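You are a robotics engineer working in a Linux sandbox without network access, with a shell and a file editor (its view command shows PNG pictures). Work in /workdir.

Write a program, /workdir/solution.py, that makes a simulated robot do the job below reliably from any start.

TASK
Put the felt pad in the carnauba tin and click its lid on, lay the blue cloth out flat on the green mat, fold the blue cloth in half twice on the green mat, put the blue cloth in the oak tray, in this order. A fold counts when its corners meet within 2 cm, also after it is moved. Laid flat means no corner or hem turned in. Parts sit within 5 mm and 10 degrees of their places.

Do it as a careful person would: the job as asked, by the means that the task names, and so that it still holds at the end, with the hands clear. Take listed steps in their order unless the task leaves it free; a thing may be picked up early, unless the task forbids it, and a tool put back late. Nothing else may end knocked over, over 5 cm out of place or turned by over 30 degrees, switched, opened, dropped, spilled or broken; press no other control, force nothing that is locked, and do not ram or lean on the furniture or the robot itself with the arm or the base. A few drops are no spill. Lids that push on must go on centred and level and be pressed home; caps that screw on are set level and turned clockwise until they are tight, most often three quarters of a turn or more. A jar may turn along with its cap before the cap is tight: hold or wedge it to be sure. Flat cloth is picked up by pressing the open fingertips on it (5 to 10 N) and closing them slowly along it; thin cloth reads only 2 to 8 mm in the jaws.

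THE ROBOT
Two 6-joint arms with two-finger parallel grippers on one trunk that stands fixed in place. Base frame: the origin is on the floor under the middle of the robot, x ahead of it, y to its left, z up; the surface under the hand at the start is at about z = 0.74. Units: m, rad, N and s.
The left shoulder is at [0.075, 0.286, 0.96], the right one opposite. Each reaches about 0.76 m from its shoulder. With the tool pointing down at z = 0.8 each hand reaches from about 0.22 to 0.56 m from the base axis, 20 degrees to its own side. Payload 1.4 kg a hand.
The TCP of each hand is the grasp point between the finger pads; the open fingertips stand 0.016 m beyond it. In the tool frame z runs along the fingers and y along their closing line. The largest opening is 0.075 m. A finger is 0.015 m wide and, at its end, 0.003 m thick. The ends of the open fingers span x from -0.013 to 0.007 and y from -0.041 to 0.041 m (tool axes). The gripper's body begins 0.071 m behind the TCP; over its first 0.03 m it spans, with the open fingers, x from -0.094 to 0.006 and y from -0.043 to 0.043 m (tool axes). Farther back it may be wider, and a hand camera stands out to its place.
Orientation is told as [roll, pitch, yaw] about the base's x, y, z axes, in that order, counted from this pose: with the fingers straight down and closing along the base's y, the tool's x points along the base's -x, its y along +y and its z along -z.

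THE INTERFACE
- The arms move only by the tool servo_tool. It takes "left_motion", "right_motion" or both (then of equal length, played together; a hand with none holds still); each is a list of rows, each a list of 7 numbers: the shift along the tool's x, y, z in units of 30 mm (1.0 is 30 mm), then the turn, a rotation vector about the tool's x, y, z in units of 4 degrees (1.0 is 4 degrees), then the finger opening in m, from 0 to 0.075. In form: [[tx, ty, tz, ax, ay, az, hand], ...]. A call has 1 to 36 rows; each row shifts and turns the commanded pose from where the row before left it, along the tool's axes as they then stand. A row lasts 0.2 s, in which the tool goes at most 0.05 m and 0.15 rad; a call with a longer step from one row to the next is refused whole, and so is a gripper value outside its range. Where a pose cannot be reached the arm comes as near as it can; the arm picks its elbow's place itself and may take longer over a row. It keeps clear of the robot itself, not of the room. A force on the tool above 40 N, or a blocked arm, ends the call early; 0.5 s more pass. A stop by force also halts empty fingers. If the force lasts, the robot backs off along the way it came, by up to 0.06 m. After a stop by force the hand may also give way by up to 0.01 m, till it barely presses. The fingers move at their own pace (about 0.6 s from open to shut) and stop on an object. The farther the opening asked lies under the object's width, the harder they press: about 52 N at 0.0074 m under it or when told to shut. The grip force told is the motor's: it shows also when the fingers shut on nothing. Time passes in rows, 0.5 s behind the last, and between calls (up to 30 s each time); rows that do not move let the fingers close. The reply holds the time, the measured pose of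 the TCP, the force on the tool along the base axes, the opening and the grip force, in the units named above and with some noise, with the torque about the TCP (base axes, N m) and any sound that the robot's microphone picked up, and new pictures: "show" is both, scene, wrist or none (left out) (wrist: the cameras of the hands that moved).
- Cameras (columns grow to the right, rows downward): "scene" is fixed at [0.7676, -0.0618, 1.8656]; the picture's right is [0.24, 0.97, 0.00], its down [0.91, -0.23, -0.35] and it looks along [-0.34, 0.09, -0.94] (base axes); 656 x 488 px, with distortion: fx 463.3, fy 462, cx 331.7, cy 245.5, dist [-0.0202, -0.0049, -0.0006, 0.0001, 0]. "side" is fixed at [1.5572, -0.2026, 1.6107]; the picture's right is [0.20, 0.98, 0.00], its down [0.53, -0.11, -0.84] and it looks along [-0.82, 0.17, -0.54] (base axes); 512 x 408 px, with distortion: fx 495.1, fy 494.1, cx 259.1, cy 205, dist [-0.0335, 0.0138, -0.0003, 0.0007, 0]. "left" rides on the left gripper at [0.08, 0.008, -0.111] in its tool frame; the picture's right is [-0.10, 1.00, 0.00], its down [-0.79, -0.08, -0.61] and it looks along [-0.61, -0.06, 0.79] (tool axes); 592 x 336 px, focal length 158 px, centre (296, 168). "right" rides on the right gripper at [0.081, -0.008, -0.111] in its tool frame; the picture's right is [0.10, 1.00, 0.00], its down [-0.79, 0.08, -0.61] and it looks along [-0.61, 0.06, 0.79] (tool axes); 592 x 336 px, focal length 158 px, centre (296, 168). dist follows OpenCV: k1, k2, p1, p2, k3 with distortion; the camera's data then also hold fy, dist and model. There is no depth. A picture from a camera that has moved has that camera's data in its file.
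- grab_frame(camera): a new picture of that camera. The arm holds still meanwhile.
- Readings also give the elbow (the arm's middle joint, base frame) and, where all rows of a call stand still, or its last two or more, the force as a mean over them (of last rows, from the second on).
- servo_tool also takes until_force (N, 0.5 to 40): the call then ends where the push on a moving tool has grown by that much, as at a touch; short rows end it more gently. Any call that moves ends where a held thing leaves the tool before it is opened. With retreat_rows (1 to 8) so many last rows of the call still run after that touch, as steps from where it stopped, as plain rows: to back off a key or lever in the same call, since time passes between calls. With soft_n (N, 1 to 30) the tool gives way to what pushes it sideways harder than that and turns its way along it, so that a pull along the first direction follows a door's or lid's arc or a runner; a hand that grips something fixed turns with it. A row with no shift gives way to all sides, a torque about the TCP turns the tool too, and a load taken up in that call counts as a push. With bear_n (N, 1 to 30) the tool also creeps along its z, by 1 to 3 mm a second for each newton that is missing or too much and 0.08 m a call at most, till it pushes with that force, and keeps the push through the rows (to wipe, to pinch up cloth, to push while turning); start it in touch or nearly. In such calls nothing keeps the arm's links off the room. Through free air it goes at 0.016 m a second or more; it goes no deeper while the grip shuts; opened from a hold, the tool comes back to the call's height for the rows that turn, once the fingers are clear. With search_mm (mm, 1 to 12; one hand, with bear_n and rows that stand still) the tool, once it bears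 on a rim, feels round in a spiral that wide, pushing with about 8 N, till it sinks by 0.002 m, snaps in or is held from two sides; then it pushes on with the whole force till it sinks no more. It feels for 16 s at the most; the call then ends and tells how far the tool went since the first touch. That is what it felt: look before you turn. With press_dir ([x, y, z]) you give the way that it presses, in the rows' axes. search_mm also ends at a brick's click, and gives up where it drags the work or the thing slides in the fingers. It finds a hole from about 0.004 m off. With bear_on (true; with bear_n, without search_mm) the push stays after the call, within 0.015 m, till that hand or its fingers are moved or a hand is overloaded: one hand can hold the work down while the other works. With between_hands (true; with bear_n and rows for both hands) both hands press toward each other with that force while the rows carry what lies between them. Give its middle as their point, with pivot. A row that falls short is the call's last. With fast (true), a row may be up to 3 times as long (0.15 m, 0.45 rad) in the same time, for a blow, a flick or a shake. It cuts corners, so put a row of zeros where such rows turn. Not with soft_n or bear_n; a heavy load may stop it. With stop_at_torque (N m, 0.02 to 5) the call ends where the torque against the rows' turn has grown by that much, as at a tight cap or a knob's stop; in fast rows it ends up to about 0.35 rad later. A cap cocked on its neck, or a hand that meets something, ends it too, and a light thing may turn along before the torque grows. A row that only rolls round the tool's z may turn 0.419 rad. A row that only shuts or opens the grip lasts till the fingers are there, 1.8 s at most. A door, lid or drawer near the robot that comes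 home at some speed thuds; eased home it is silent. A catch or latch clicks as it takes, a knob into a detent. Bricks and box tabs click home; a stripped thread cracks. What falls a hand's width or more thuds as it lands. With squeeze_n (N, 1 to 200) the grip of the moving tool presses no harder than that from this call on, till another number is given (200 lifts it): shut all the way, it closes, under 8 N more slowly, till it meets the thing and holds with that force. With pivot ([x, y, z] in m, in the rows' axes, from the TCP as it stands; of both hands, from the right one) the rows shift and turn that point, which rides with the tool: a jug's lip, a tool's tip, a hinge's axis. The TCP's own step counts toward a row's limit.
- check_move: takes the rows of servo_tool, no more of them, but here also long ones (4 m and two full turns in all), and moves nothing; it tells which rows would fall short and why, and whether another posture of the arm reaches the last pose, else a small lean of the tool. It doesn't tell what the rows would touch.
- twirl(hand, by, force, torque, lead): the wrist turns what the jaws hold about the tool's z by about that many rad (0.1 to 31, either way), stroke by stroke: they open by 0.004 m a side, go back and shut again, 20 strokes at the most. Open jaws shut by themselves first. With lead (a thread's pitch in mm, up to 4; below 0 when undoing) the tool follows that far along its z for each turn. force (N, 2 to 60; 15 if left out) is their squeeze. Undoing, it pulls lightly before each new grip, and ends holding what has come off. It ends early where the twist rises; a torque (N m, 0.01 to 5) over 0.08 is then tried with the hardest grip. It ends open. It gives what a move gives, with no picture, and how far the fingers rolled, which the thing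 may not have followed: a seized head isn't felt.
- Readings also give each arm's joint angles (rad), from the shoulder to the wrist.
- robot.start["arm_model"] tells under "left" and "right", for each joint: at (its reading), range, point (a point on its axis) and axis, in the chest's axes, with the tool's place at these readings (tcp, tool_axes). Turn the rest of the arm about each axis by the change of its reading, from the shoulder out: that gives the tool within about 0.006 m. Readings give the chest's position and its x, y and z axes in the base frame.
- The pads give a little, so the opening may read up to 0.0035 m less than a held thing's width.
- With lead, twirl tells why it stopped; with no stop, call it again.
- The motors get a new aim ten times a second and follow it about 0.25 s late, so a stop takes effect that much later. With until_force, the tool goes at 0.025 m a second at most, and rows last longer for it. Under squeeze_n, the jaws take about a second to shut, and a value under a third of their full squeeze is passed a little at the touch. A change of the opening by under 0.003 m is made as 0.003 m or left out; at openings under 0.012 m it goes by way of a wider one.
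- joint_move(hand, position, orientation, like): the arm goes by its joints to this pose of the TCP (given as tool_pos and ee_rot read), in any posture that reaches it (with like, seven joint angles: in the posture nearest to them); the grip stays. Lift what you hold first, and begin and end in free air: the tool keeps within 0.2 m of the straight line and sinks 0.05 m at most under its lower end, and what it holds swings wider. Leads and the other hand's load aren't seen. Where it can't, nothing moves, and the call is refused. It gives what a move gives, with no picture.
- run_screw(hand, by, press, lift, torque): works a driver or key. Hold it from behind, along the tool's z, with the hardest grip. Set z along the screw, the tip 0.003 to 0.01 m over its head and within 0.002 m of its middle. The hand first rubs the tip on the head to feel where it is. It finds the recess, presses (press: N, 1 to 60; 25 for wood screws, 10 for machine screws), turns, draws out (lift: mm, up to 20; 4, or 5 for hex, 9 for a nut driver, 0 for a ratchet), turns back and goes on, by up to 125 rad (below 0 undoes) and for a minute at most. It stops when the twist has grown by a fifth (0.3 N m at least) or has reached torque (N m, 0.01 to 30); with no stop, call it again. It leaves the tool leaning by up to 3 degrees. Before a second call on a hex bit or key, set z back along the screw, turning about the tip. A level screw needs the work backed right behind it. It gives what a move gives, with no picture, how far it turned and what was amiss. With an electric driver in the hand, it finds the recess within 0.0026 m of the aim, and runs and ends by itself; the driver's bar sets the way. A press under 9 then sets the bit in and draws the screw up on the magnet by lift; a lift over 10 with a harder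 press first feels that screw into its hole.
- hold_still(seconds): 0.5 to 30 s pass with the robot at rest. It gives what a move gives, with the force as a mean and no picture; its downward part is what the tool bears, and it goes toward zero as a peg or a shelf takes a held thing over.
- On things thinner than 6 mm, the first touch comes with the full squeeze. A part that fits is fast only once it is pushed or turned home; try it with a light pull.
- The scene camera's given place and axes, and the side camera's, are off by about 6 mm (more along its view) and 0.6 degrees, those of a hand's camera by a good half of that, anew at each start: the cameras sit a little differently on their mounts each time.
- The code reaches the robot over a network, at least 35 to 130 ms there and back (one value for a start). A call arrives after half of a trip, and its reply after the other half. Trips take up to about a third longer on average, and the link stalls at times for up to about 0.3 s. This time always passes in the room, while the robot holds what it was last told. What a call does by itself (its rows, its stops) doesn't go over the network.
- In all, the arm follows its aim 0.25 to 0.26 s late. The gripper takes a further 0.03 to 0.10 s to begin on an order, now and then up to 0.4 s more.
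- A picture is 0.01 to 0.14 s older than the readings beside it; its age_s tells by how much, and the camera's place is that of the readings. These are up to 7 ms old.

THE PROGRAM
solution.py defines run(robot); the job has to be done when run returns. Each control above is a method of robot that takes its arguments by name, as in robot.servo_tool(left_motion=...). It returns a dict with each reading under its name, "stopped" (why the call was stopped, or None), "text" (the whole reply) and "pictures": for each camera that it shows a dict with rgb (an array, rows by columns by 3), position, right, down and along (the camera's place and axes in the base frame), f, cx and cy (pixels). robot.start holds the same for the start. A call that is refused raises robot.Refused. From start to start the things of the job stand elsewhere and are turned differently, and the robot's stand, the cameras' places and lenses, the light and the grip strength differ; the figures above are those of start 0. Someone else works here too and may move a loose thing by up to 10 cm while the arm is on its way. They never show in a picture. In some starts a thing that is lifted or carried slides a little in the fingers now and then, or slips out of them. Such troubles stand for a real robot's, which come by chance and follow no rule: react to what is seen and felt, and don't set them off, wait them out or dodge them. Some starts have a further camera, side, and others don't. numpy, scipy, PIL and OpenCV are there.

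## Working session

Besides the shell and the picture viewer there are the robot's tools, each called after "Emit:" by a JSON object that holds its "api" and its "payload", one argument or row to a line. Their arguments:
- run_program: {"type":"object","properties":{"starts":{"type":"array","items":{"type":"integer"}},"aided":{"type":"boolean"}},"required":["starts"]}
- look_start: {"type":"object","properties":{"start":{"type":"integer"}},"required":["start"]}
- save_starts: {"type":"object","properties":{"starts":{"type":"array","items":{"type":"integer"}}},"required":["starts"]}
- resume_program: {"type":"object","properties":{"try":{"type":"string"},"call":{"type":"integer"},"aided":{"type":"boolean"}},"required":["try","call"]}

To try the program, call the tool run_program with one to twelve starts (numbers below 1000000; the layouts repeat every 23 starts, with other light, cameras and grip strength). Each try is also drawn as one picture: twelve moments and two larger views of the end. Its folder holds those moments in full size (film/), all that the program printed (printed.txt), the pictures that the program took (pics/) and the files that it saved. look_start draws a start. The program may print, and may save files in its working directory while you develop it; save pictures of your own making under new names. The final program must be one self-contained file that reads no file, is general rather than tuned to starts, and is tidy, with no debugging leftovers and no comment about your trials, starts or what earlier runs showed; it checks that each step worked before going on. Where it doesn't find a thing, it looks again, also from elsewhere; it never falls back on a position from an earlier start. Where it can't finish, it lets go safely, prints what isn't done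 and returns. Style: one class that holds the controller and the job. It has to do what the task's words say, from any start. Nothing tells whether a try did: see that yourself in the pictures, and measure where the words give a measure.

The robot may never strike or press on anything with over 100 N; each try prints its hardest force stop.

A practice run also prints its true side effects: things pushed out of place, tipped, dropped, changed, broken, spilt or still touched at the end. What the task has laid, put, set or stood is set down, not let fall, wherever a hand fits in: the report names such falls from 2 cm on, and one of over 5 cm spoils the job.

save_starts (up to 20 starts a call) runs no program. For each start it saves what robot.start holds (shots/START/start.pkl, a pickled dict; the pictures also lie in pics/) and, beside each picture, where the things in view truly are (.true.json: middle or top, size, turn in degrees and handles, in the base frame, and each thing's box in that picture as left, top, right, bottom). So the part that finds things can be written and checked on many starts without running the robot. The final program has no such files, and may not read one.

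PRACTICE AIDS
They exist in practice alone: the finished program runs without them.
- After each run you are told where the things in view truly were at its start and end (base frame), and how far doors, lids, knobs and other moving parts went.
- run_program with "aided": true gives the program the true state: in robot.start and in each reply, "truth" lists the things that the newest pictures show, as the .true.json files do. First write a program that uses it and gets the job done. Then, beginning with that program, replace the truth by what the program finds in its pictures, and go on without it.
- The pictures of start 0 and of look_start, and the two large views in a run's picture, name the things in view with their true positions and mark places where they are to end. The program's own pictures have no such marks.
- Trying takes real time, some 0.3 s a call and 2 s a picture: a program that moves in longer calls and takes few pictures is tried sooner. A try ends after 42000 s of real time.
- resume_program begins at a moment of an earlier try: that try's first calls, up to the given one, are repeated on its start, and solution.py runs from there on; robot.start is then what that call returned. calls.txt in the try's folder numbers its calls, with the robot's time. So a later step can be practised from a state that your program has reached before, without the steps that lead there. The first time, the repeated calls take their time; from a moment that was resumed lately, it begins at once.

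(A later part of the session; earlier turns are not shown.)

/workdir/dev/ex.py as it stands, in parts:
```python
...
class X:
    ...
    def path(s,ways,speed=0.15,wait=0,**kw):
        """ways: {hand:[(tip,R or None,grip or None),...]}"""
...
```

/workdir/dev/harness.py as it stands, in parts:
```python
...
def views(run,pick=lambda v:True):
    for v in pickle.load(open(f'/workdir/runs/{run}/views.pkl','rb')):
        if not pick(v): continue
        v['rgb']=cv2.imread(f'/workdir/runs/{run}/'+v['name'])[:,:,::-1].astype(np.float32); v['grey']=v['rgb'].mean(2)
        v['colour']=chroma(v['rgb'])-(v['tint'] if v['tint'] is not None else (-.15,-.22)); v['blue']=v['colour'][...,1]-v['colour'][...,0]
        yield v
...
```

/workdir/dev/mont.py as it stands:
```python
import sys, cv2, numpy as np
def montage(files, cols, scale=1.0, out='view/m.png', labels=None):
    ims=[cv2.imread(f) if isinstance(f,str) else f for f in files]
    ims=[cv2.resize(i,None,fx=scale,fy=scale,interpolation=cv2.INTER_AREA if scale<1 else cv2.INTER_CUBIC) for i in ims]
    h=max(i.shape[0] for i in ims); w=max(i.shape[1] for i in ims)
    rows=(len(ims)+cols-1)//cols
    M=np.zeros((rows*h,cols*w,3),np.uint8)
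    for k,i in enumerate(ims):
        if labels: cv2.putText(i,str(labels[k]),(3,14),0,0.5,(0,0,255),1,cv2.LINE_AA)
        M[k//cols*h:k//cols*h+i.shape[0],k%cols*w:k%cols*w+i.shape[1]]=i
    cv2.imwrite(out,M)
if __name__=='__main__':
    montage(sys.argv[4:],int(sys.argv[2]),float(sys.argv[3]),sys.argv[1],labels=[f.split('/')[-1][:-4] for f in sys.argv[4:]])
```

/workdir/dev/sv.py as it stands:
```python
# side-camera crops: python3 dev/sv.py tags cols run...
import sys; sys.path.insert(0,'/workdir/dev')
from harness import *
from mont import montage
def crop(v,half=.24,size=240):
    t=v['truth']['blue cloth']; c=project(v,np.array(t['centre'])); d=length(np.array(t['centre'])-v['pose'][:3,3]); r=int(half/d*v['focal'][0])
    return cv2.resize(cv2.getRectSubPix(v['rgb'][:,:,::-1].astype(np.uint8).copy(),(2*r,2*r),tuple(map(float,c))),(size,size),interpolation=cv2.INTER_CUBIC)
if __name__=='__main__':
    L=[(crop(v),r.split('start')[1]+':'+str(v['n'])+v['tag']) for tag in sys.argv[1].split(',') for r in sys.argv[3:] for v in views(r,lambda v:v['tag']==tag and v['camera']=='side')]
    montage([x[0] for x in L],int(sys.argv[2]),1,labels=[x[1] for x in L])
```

```bash
cd /workdir && sed -n '/^#61\|^#62/,$p' runs/014_start3/log.txt | cut -c1-170; for s in 1 5 7 14; do echo == $s;  grep -A3 "settle" runs/014_start$s/log.txt | grep " g[1-9][0-9]" | cut -c1-150; done; python3 - <<'E'
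import sys; sys.path.insert(0,'/workdir/dev')
from sv import *
ims=[cv2.imread('runs/014_start3/v/083_left_laid.png')[:240,176:416]]+[crop(v,.2) for v in views('014_start3',lambda v:v['n'] in(80,82,88))]
montage(ims,4,1.5)
E
```

```text
#62 t113+5.4 pinch l[ 0.276 -0.018  0.755] F[1 0 0] w28.3 g0 r[ 0.303 -0.297  0.755] F[-1 -1  0] w27.6 g0 
#63 t114+1.0 settle l[ 0.277 -0.018  0.753] F[ 0 -1 -1] w28.3 g0 r[ 0.299 -0.298  0.752] F[0 0 0] w27.6 g0 
#64 t116+1.6 sweep l[ 0.276 -0.018  0.743] F[-1  1  7] w28.3 g0 r[ 0.3   -0.297  0.742] F[-1  0 11] w27.6 g0 
#65 t122+6.2 sweep l[ 0.277 -0.019  0.743] F[0 0 7] w0.0 g42 r[ 0.301 -0.295  0.742] F[-1  0 11] w6.5 g14 
#66 t124+1.9 sweep l[ 0.276 -0.018  0.758] F[ 0  0 -1] w0.0 g42 r[ 0.298 -0.295  0.757] F[1 0 0] w1.7 g55 
#67 t125+1.4 sweep l[ 0.277 -0.019  0.76 ] F[ 0  0 -1] w28.1 g0 r[ 0.298 -0.295  0.757] F[ 0 -1  0] w27.6 g0 
#68 t126+1.2 sweep l[ 0.276 -0.017  0.808] F[ 0 -2  0] w28.1 g0 r[ 0.297 -0.296  0.808] F[-1  0  0] w27.6 g0 
#69 t131+4.6 park l[0.18  0.551 0.975] F[ 0 -1  0] w74.9 g0 r[ 0.181 -0.549  0.978] F[ 0  0 -1] w74.9 g0 
    state [[0.584, -0.232, 0.741], [0.283, -0.329, 0.741], [0.259, -0.01, 0.741], [0.574, 0.004, 0.741]] 0.91 0.762
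state spread 1.06 stray 0.011 [[0.283, -0.339], [0.587, -0.269], [0.58, 0.007], [0.259, -0.005]] [([0.289, -0.327], 89), ([0.585, -0.259], 103), ([0.569, 0.004], 90), ([0
#72 t137+6.1 pinch l[ 0.561 -0.021  0.765] F[-2  0  0] w28.1 g0 r[ 0.575 -0.244  0.759] F[ 0 -1  1] w28.3 g0 
#73 t138+1.0 settle l[ 0.561 -0.017  0.754] F[ 2 -1  0] w28.1 g0 r[ 0.572 -0.244  0.751] F[1 0 0] w28.3 g0 
#74 t139+1.4 sweep l[ 0.562 -0.018  0.746] F[ 2 -2  6] w28.1 g0 r[ 0.572 -0.243  0.741] F[2 0 6] w28.3 g0 
#75 t146+6.2 sweep l[ 0.562 -0.021  0.746] F[0 0 6] w2.4 g8 r[ 0.576 -0.242  0.741] F[ 1 -1  4] w2.2 g55 
#76 t147+1.3 sweep l[ 0.56  -0.017  0.755] F[-3  2 -1] w2.2 g6 r[ 0.57  -0.242  0.752] F[3 1 0] w2.2 g55 
#77 t151+4.3 sweep l[ 0.249 -0.027  1.071] F[ 0 -1  1] w2.2 g7 r[ 0.252 -0.228  1.069] F[ 0  0 -2] w2.2 g55 
#78 t152+1.0 sweep l[ 0.249 -0.013  1.072] F[ 0 -1  1] w2.2 g6 r[ 0.251 -0.243  1.069] F[0 1 2] w2.2 g55 
#79 t153+1.0 sweep l[ 0.249 -0.009  1.073] F[ 0 -4  1] w2.2 g6 r[ 0.251 -0.25   1.069] F[0 3 1] w2.2 g55 
    curtain [[0.276, -0.243, 1.045], [0.218, -0.301, 0.795], [0.201, 0.016, 0.792], [0.254, -0.003, 1.04]] 0.18 1.085
#81 t158+5.0 sweep l[ 0.561 -0.014  0.75 ] F[-2  2  0] w1.9 g6 r[ 0.56  -0.244  0.746] F[-4 -1  0] w2.2 g55 
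    laid [[0.564, -0.225, 0.741], [0.26, -0.299, 0.741], [0.263, 0.027, 0.741], [0.572, 0.003, 0.741]] 0.91 0.762
#84 t159+1.1 sweep l[ 0.561 -0.015  0.749] F[-2  2  0] w28.1 g0 r[ 0.56  -0.244  0.745] F[-1  0  1] w28.1 g0 
#85 t160+1.2 sweep l[ 0.562 -0.015  0.794] F[ 4 -2  1] w28.1 g0 r[ 0.558 -0.243  0.788] F[-4  0 -1] w28.1 g0 
#86 t166+5.4 park l[0.182 0.552 0.974] F[0 1 0] w74.9 g0 r[ 0.179 -0.551  0.978] F[ 1 -1  1] w74.9 g0 
    state [[0.563, -0.229, 0.741], [0.259, -0.299, 0.741], [0.264, 0.027, 0.741], [0.575, 0.006, 0.741]] 0.92 0.764
state spread 1.08 stray 0.017 [[0.257, -0.305], [0.572, -0.274], [0.586, 0.009], [0.261, 0.03]] [([0.263, -0.296], 89), ([0.566, -0.254], 114), ([0.574, 0.0], 99), ([0.27
RESULT not flat
== 1
#26 t35+1.4 sweep l[0.535 0.261 0.742] F[-1  0  6] w1.9 g53 
#27 t37+1.4 sweep l[0.531 0.262 0.755] F[1 0 0] w1.9 g53 
#39 t68+6.2 sweep l[0.463 0.343 0.743] F[-1 -1  7] w2.2 g53 r[0.483 0.069 0.744] F[-2  0  6] w4.5 g12 
#40 t70+1.4 sweep l[0.46  0.342 0.755] F[0 0 0] w2.2 g53 r[0.482 0.066 0.755] F[ 3  4 -1] w4.2 g10 
#57 t106+6.2 sweep l[0.619 0.048 0.745] F[0 0 6] w2.6 g7 r[ 0.456 -0.156  0.741] F[-1  0  8] w0.0 g41 
#58 t107+1.6 sweep l[0.613 0.049 0.753] F[-3  1  0] w2.6 g7 r[ 0.454 -0.157  0.756] F[ 0  0 -1] w0.0 g40 
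#67 t130+6.3 sweep l[0.619 0.051 0.744] F[1 1 8] w1.9 g53 r[ 0.627 -0.224  0.742] F[-1  0  7] w4.8 g6 
#68 t131+1.4 sweep l[0.618 0.052 0.753] F[ 2  0 -1] w1.9 g53 r[ 0.626 -0.226  0.753] F[ 0  0 -1] w3.2 g53 
#85 t167+6.2 sweep l[ 0.35  -0.041  0.743] F[0 0 7] w0.0 g41 r[ 0.458 -0.293  0.742] F[ 0 -1  8] w2.6 g12 
#86 t168+1.4 sweep l[ 0.347 -0.037  0.755] F[ 0  0 -1] w0.0 g41 r[ 0.456 -0.294  0.755] F[ 0  1 -2] w2.6 g12 
== 5
#26 t36+1.7 sweep l[0.598 0.113 0.744] F[-2  1  9] w2.0 g57 
#27 t37+1.3 sweep l[0.595 0.113 0.752] F[ 4 -2  0] w2.0 g57 
#39 t68+6.4 sweep l[0.49  0.334 0.744] F[-1 -1  7] w1.4 g2 r[0.483 0.051 0.744] F[2 1 7] w1.7 g58 
#40 t70+1.9 sweep l[0.489 0.335 0.754] F[0 0 0] w0.0 g43 r[0.482 0.05  0.756] F[-1  1  0] w1.7 g57 
#49 t92+6.4 sweep l[0.433 0.338 0.745] F[0 1 8] w2.2 g57 r[0.392 0.104 0.742] F[1 1 7] w1.4 g2 
#50 t94+1.9 sweep l[0.43  0.338 0.757] F[1 0 0] w2.0 g57 r[0.393 0.106 0.754] F[1 1 0] w0.0 g44 
#59 t116+6.2 sweep l[0.487 0.343 0.744] F[1 0 9] w7.0 g19 r[0.48  0.055 0.743] F[0 2 8] w2.8 g10 
#60 t118+1.9 sweep l[0.483 0.341 0.754] F[0 0 0] w2.0 g57 r[0.477 0.051 0.754] F[ 0 -1 -1] w2.2 g6 
#78 t150+1.7 sweep l[ 0.399 -0.101  0.743] F[2 0 6] w1.1 g57 r[ 0.611 -0.276  0.747] F[-1  0  9] w1.4 g57 
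#79 t152+1.4 sweep l[ 0.397 -0.099  0.756] F[ 0 -2 -1] w0.8 g57 r[ 0.607 -0.275  0.751] F[ 2  0 -1] w1.4 g57 
== 7
#26 t39+6.4 sweep l[0.558 0.185 0.741] F[-2  1  5] w2.7 g12 
#27 t40+1.4 sweep l[0.555 0.187 0.753] F[1 0 0] w2.7 g12 
#38 t67+1.6 sweep l[0.437 0.307 0.742] F[0 0 8] w0.0 g44 r[0.414 0.143 0.747] F[-1  0  7] w2.0 g60 
#39 t68+1.4 sweep l[0.435 0.307 0.757] F[ 0 -1  0] w0.0 g44 r[0.41  0.136 0.756] F[ 2  4 -1] w2.0 g60 
#49 t91+6.2 sweep l[0.365 0.337 0.743] F[-1  0 10] w3.5 g7 r[0.352 0.139 0.744] F[1 0 6] w1.6 g60 
#50 t93+1.9 sweep l[0.363 0.338 0.757] F[-1 -1  0] w2.0 g60 r[0.348 0.134 0.755] F[ 0  0 -2] w1.6 g60 
#68 t129+6.5 sweep l[0.517 0.01  0.74 ] F[ 0 -1  7] w1.2 g60 r[ 0.3   -0.154  0.744] F[-1 -1 10] w2.7 g7 
#69 t131+1.4 sweep l[0.513 0.01  0.755] F[ 3 -3  0] w1.2 g60 r[ 0.301 -0.153  0.759] F[ 0  1 -1] w2.3 g6 
#84 t158+2.0 sweep l[0.29  0.103 0.743] F[ 0  1 10] w0.0 g46 r[ 0.285 -0.174  0.744] F[-1  0 10] w0.0 g43 
#85 t160+1.5 sweep l[0.287 0.104 0.756] F[ 1  0 -1] w0.0 g46 r[ 0.281 -0.175  0.757] F[-1  0  0] w0.0 g42 stopped in row 4 (right hand): the held thin
== 14
#26 t32+1.2 sweep l[0.598 0.279 0.743] F[-2  0  6] w1.9 g52 
#27 t33+1.4 sweep l[0.596 0.28  0.756] F[ 4  0 -1] w1.9 g52 
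#38 t59+1.9 sweep l[0.44  0.358 0.744] F[-1  0  8] w1.9 g52 r[0.36 0.1  0.74] F[1 1 7] w0.0 g40 
#39 t61+1.6 sweep l[0.439 0.36  0.758] F[ 1  0 -1] w1.9 g52 r[0.356 0.094 0.752] F[-1  0 -1] w0.0 g40 stopped in row 4 (right hand): the held thing le
#49 t79+1.6 sweep l[0.488 0.315 0.743] F[-1  1  8] w0.0 g40 r[0.362 0.099 0.74 ] F[1 1 7] w0.0 g40 
#50 t80+1.4 sweep l[0.483 0.315 0.755] F[ 0  0 -2] w0.0 g40 r[0.359 0.093 0.753] F[0 2 1] w0.0 g40 
#60 t103+6.2 sweep l[0.416 0.345 0.743] F[ 0  0 10] w0.0 g40 r[0.354 0.1   0.74 ] F[-1 -4  6] w0.0 g41 
#61 t104+1.4 sweep l[0.414 0.345 0.757] F[1 0 0] w0.0 g40 r[0.349 0.091 0.752] F[-2 -3 -1] w0.0 g40 
#71 t127+6.2 sweep l[0.489 0.326 0.743] F[0 0 7] w2.2 g52 r[0.355 0.096 0.74 ] F[0 2 5] w3.3 g7 
#72 t128+1.3 sweep l[0.485 0.327 0.752] F[-2 -1  1] w2.2 g52 r[0.351 0.091 0.754] F[1 0 0] w1.1 g52 
```

View /workdir/view/m.png

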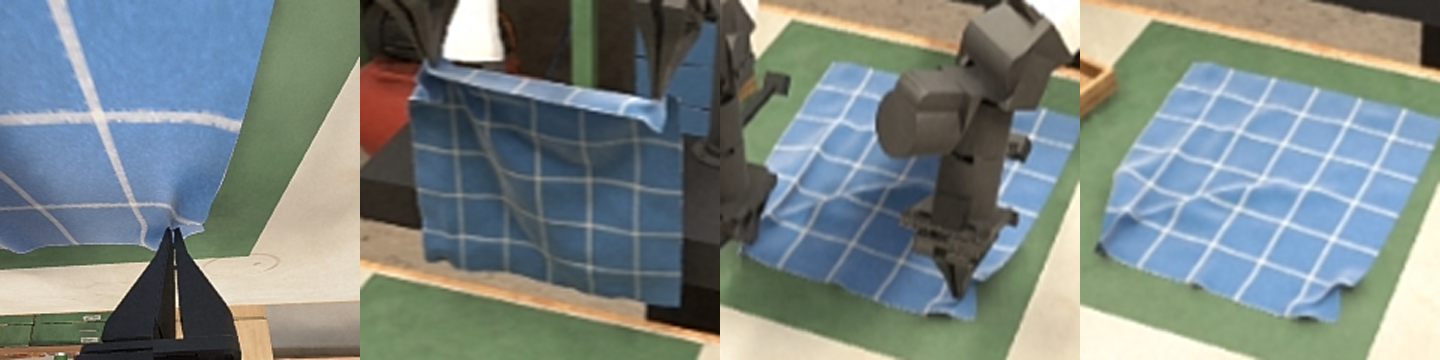

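```bash
cd /workdir && ls && cat build.sh && wc -l src/* && cat src/10_head.py src/20_geom.py src/30_vision.py
```

```text
__pycache__
build.sh
dev
job.py
pics
runs
shots
solution.py
src
start0
view
#!/bin/bash
cd /workdir; cat src/*.py > job.py; python3 -c "import job"
   49 src/10_head.py
  172 src/20_geom.py
  153 src/30_vision.py
   68 src/42_cloth_vision.py
  227 src/50_ctrl.py
  106 src/70_cloth.py
    3 src/90_tail.py
  778 total
"""Packs a waxing kit away: pad into the tin, lid on, cloth laid flat, folded twice, into the tray.

The mat's edges tie the scene camera and both arms into one frame, in which all places are told.
A pose is a 4 x 4 matrix with the tool's axes and the point between the fingertips.
"""
from collections import namedtuple
from itertools import permutations

import cv2
import numpy as np
from scipy import ndimage
from scipy.interpolate import interp1d
from scipy.optimize import least_squares
from scipy.spatial.transform import Rotation

# The things of the job (m).
TABLE = 0.74
MAT = 0.44
CLOTH = 0.30
TRAY_FLOOR, TRAY_TOP = TABLE + 0.008, TABLE + 0.032
TRAY_OUTER, TRAY_INNER, TRAY_LEDGE = 0.114, 0.104, 0.198  # from the middle of its well
PAD_RADIUS, PAD_HEIGHT = 0.019, 0.019
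TIN_RADIUS, TIN_HEIGHT = 0.026, 0.042
LID_RADIUS, LID_HEIGHT = 0.0283, 0.023

# The robot.
SIDE = {"left": 1, "right": -1}
OTHER = {"left": "right", "right": "left"}
OPEN, PINCH = 0.075, 0.028
ROW_TIME, ROW_SHIFT, ROW_TURN, MOST_ROWS = 0.2, 0.03, np.radians(4), 36
UPPER_ARM, FOREARM, WRIST, ELBOW_SET = 0.264, 0.2522, 0.074, 0.2405
TIP_BEYOND_TCP = 0.016
TIP_FROM_WRIST = np.array([0.0441, 0.0, 0.1664 + TIP_BEYOND_TCP])
OPEN_TIPS = np.array([[0.0058, -0.0395, 0.0], [0.0058, 0.0395, 0.0]])  # as the hand's camera sees them
JOINTS_LOW = np.array([-1.4, -1.2, 0.75, -1.45, 0.2, -1.95])
JOINTS_HIGH = np.array([1.4, 1.9, 2.9, 1.47, 2.95, 1.95])
JOINT_STIFFNESS = np.array([80.0, 80.0, 80.0, 10.0, 10.0, 10.0])  # N m / rad
FINGERS_DOWN = np.diag([-1.0, 1.0, -1.0])
UP = np.array([0.0, 0.0, 1.0])

# How an arm differs from its readings: joint offsets (6), sag (4), shift and turn of its
# mount (6), shift and turn of its camera (6). What is usual, and the spread about that.
USUAL_ERRORS = np.r_[0, 0.004, 0.009, 0, 0, 0, 0.001, 0, 0.0073, 0.002, 0, 0, 0, 0, -0.018, 0, np.zeros(6)]
ERROR_SPREAD = np.r_[0.006, 0.008, 0.008, 0.06, 0.02, 0.04, 0.0003, 0.0005, 0.001, 0.0015,
                     0.025, 0.02, 0.005, 0.003, 0.004, 0.01, 0.0025, 0.0025, 0.004, 0.006, 0.006, 0.006]

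Tip = namedtuple("Tip", "index place angle inward")


# ---------------------------------------------------------------- geometry

def turn(axis, angle):
    """Rotation about the x, y or z axis."""
    i, j = {"x": (1, 2), "y": (2, 0), "z": (0, 1)}[axis]
    matrix = np.eye(3)
    matrix[i, i] = matrix[j, j] = np.cos(angle)
    matrix[j, i], matrix[i, j] = np.sin(angle), -np.sin(angle)
    return matrix


def pose_of(point, axes):
    pose = np.eye(4)
    pose[:3, :3], pose[:3, 3] = axes, point
    return pose


def nudge(values):
    """The pose made by a shift and a rotation vector."""
    return pose_of(values[:3], cv2.Rodrigues(np.array(values[3:6], float))[0])


def placed(pose, point):
    return pose_of(point, pose[:3, :3])


def shifted(pose, shift):
    return placed(pose, pose[:3, 3] + shift)


def carried(pose, points):
    return np.asarray(points) @ pose[:3, :3].T + pose[:3, 3]


def turn_between(first, second):
    return Rotation.from_matrix(first[:3, :3].T @ second[:3, :3]).as_rotvec()


def blend(first, second, part):
    axes = first[:3, :3] @ cv2.Rodrigues(turn_between(first, second) * part)[0]
    return pose_of(first[:3, 3] * (1 - part) + second[:3, 3] * part, axes)


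def at_height(points, height):
    points = np.asarray(points, float)[..., :2]
    return np.concatenate([points, np.full(points.shape[:-1] + (1,), height)], axis=-1)


def length(vectors):
    return np.linalg.norm(vectors, axis=-1)


def unit(vectors):
    return vectors / (length(vectors)[..., None] + 1e-12)


def heading(angle):
    return np.stack([np.cos(angle), np.sin(angle)], axis=-1)


def bearing(vector):
    return np.arctan2(vector[..., 1], vector[..., 0])


def wrapped(angle, period=2 * np.pi):
    return (angle + period / 2) % period - period / 2


def from_frame(frame, points):
    """Points told in a frame (x, y, yaw) on the table, as places on the table."""
    return np.asarray(points) @ turn("z", frame[2])[:2, :2].T + frame[:2]


def into_frame(frame, points):
    return (np.asarray(points)[..., :2] - frame[:2]) @ turn("z", frame[2])[:2, :2]


def rectangle(frame, size):
    """Corners in the order near right, far right, far left, near left (at yaw 0)."""
    return from_frame(frame, np.array([[-1, -1], [1, -1], [1, 1], [-1, 1]]) * np.asarray(size) / 2)


def sides_of(corners):
    return zip(corners, np.roll(corners, -1, axis=0))


def aside(first, second, points):
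    """How far points lie to the left of the line from first to second."""
    return (points - first) @ heading(bearing(second - first) + np.pi / 2)


# ---------------------------------------------------------------- arms

def shoulder(hand):
    return np.array([0.06, 0.3 * SIDE[hand], 0.96])


def arm_pose(hand, joints):
    side = SIDE[hand]
    slopes = np.array([joints[1], joints[1] + joints[2] - ELBOW_SET, joints[1:4].sum()])
    links = np.array([UPPER_ARM, FOREARM, WRIST])
    swing = turn("z", -side * joints[0])
    wrist = swing @ [0.02 + links @ np.sin(slopes), 0, links @ np.cos(slopes)]
    axes = (swing @ turn("y", slopes[2] - np.pi) @ turn("x", side * (joints[4] - np.pi / 2))
            @ turn("z", side * joints[5]) @ FINGERS_DOWN)
    return pose_of(shoulder(hand) + wrist + axes @ TIP_FROM_WRIST, axes)


def arm_joints(hand, pose):
    side = SIDE[hand]
    wrist = carried(pose, -TIP_FROM_WRIST) - shoulder(hand)
    swing = bearing(wrist)
    axes = turn("z", -swing) @ pose[:3, :3] @ FINGERS_DOWN
    lean = -np.arctan2(axes[0, 2], axes[2, 2])
    tilt = -np.arcsin(np.clip(axes[1, 2], -1, 1))
    roll = np.arctan2(axes[1, 0], axes[1, 1])
    out = length(wrist[:2]) - 0.02 - WRIST * np.sin(lean)
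    up = wrist[2] + WRIST * np.cos(lean)
    cosine = (out ** 2 + up ** 2 - UPPER_ARM ** 2 - FOREARM ** 2) / (2 * UPPER_ARM * FOREARM)
    bend = np.arccos(np.clip(cosine, -1, 1))
    lift = np.arctan2(out, up) - np.arctan2(FOREARM * np.sin(bend), UPPER_ARM + FOREARM * np.cos(bend))
    elbow = bend + ELBOW_SET
    return np.array([-side * swing, lift, elbow, np.pi - lean - lift - elbow,
                     np.pi / 2 + side * tilt, side * roll])


def reaches(hand, pose):
    joints = arm_joints(hand, pose)
    return bool((joints > JOINTS_LOW).all() and (joints < JOINTS_HIGH).all())


def true_pose(hand, joints, errors):
    """Where the hand is when its joints read so."""
    wrist_load = 1.3 * np.sin(joints[1:4].sum())
    elbow_load = wrist_load + 5 * np.sin(joints[1] + joints[2] - ELBOW_SET)
    shoulder_load = elbow_load + 8 * np.sin(joints[1])
    sag = [0, errors[6] * shoulder_load, errors[7] * elbow_load,
           errors[8] * wrist_load + errors[9] * np.tanh(10 * wrist_load), 0, 0]
    pose = shifted(arm_pose(hand, joints + errors[:6] + sag), -shoulder(hand))
    return shifted(nudge(errors[10:16]) @ pose, shoulder(hand))


def pushing(hand, pose, force):
    """The aim at which the soft joints bear on the fingertips with this force, and with no other."""
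    joints = arm_joints(hand, pose)
    levers = [(arm_pose(hand, joints + 1e-4 * step) - arm_pose(hand, joints))[:3, 3] / 1e-4 for step in np.eye(6)]
    return arm_pose(hand, joints + np.array(levers) @ force / JOINT_STIFFNESS)


def row_between(first, second, opening):
    """The row of servo_tool that leads from one pose to the next."""
    tcp = [0, 0, -TIP_BEYOND_TCP]
    shift = (carried(second, tcp) - carried(first, tcp)) @ first[:3, :3]
    return np.r_[shift / ROW_SHIFT, turn_between(first, second) / ROW_TURN, np.clip(opening, 0, OPEN)].tolist()


def calmed(track):
    """A track of (pose, opening) averaged over one swing of the hanging cloth, so that it sets off none."""
    track = track[:1] + track + track[-1:] * 2
    points = ndimage.uniform_filter1d([pose[:3, 3] for pose, _ in track], 5, axis=0, mode="nearest")
    return [(placed(pose, point), opening) for (pose, opening), point in zip(track, points)]


def outward(hand, point):
    return bearing(np.asarray(point)[:2] - shoulder(hand)[:2])


def leaning(point, yaw, lean):
    """Fingertips level with each other, leaning from straight down toward the heading yaw."""
    return pose_of(point, turn("z", yaw) @ turn("y", -lean) @ FINGERS_DOWN)


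# ---------------------------------------------------------------- pictures

def camera_pose(picture):
    axes = np.array([picture["right"], picture["down"], picture["along"]]).T
    return pose_of(picture["position"], Rotation.from_matrix(axes).as_matrix())


def distorted(view, flat):
    k1, k2, p1, p2, k3 = view["dist"]
    x, y = flat[..., 0], flat[..., 1]
    r2 = x * x + y * y
    scale = 1 + r2 * (k1 + r2 * (k2 + r2 * k3))
    return np.stack([x * scale + 2 * p1 * x * y + p2 * (r2 + 2 * x * x),
                     y * scale + 2 * p2 * x * y + p1 * (r2 + 2 * y * y)], axis=-1)


def project(view, points):
    local = carried(np.linalg.inv(view["pose"]), points)
    flat = local[..., :2] / np.maximum(local[..., 2:], 1e-3)
    return (distorted(view, flat) if view["dist"].any() else flat) * view["focal"] + view["centre"]


def sight_lines(view, pixels):
    """Rays through the pixels, in the camera's axes."""
    seen = (np.asarray(pixels, float) - view["centre"]) / view["focal"]
    flat = seen.copy()
    for _ in range(4 if view["dist"].any() else 0):
        flat += seen - distorted(view, flat)
    return at_height(flat, 1.0)


def on_plane(view, pixels, height):
    rays = sight_lines(view, pixels) @ view["pose"][:3, :3].T
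    origin = view["pose"][:3, 3]
    return (origin + rays * (height - origin[2]) / np.minimum(rays[..., 2:], -1e-3))[..., :2]


def sample(image, pixels):
    """The image at a 2-D array of pixel places; NaN outside of it."""
    return cv2.remap(image.astype(np.float32), pixels.astype(np.float32), None, cv2.INTER_LINEAR,
                     borderMode=cv2.BORDER_CONSTANT, borderValue=(np.nan,) * 4)


def grid(middle, reach, step):
    """A square of places on the table; its rows run with x, its columns with y."""
    line = np.arange(-reach, reach + step / 2, step)
    return np.stack(np.meshgrid(line, line, indexing="ij"), axis=-1) + np.asarray(middle)[:2]


def pixel_grid(view):
    return np.moveaxis(np.indices(view["rgb"].shape[:2])[::-1], 0, -1)


def chroma(rgb):
    """Logarithms of red and of blue against green."""
    logs = np.log(cv2.GaussianBlur(rgb, (0, 0), 0.7) + 6)
    return logs[..., ::2] - logs[..., 1:2]


def disc(radius):
    return cv2.getStructuringElement(cv2.MORPH_ELLIPSE, (2 * int(radius) + 1,) * 2)


def morph(mask, operation, radius):
    return cv2.morphologyEx(mask.astype(np.uint8), operation, disc(radius)) > 0


def largest_patch(mask):
    labels, count = ndimage.label(mask)
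    return labels == 1 + np.bincount(labels.ravel())[1:].argmax() if count else mask


def outlines(mask):
    found = cv2.findContours(mask.astype(np.uint8), cv2.RETR_EXTERNAL, cv2.CHAIN_APPROX_NONE)[0]
    return [line[:, 0].astype(float) for line in sorted(found, key=len, reverse=True)]


def over_bench(view):
    places = on_plane(view, pixel_grid(view), TABLE)
    return (abs(places[..., 0] - 0.52) < 0.36) & (abs(places[..., 1] + 0.08) < 0.55)


def mat_tint(view, mat):
    """The mat's colour in this camera, found as what is greener than the bench; None if unseen."""
    colours, light, bench = chroma(view["rgb"]), view["rgb"].min(axis=2), over_bench(view)
    if bench.sum() < 2000:
        return None
    white = np.median(colours[bench & (light >= np.percentile(light[bench], 85))], axis=0)
    green = bench & (colours < white - 0.05).all(axis=2) & (light > 40)
    if mat is not None:
        green &= abs(into_frame(mat, on_plane(view, pixel_grid(view), TABLE))).max(axis=2) < MAT / 2
    return np.median(colours[green], axis=0) if green.sum() > 2500 else None


def mat_edge(view):
    """Pixels, to a fraction, where the mat borders on the bare bench."""
    green = (length(view["colour"]) < 0.09) & over_bench(view) & (view["grey"] > 40)
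    steps = np.arange(-4, 4.01, 0.25)
    found = [np.empty((0, 2))]
    for line in outlines(morph(green, cv2.MORPH_OPEN, 2)):
        if len(line) < 60:
            break
        normal = unit(np.roll(line, -4, axis=0) - np.roll(line, 4, axis=0))[:, ::-1] * [-1, 1]
        across = line[:, None] + steps[:, None] * normal[:, None]
        grey, beyond = sample(view["grey"], across), sample(view["colour"], across)[:, -3]
        dark, bright = grey[:, :5].mean(axis=1), grey[:, -6:].mean(axis=1)
        good = (bright > 1.2 * dark) & (beyond > 0.03).all(axis=1) & np.isfinite(grey).all(axis=1)
        rise = (grey[good] - dark[good, None]) / (bright - dark)[good, None]
        offset = steps[-1] + 0.125 - 0.25 * np.clip(2 * rise - 0.5, 0, 1).sum(axis=1)
        found.append(line[good] + offset[:, None] * normal[good])
    found = np.concatenate(found)
    return found[::max(1, len(found) // 70)]


def off_mat_edge(pose, rays, mat):
    """By what angle each ray of a camera passes the nearest edge of the mat."""
    corners = carried(np.linalg.inv(pose), at_height(rectangle(mat, MAT), TABLE))
    normals = np.cross(corners, np.roll(corners, -1, axis=0))
    misses = rays @ (normals / length(normals[:, :2])[:, None]).T
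    return misses[np.arange(len(rays)), abs(misses).argmin(axis=1)]


def find_mat(view):
    """The mat's frame; None unless enough of its edge shows."""
    edge = on_plane(view, mat_edge(view), TABLE)
    if len(edge) < 40:
        return None
    bounds = np.percentile(edge, [4, 96], axis=0)

    def misfit(frame):
        return abs(into_frame(frame, edge)).max(axis=1) - MAT / 2

    fits = [least_squares(misfit, [*middle, yaw], loss="cauchy", f_scale=0.004)
            for middle in (bounds[0] + MAT / 2, bounds[1] - MAT / 2) for yaw in (-0.4, 0, 0.4)]
    best = min(fits, key=lambda fit: fit.cost)
    return np.r_[best.x[:2], wrapped(best.x[2], np.pi / 2)] if np.median(abs(best.fun)) < 0.006 else None


def gripper_shape(views, expected):
    """The open gripper's pixels in its own camera, and those of its two fingertips."""
    grey = np.percentile([view["grey"] for view in views], 70, axis=0)
    tips = []
    for column, row in expected.astype(int):
        patch = cv2.resize(grey[row - 16:row + 25, column - 20:column + 21], None, fx=4, fy=4,
                           interpolation=cv2.INTER_CUBIC)
        dark, bright = np.percentile(patch[-20:], 10), np.median(patch[:50])
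        rows, columns = np.nonzero(largest_patch(patch < (dark + bright) / 2))
        end = np.array([columns[rows < rows.min() + 6].mean() + 0.5, rows.min()])
        tips.append(end / 4 - 0.5 + [column - 20, row - 16])
    body = largest_patch(morph(grey < 0.6 * dark + 0.4 * bright, cv2.MORPH_OPEN, 1))
    return morph(ndimage.binary_fill_holes(body), cv2.MORPH_DILATE, 4), np.array(tips)
```

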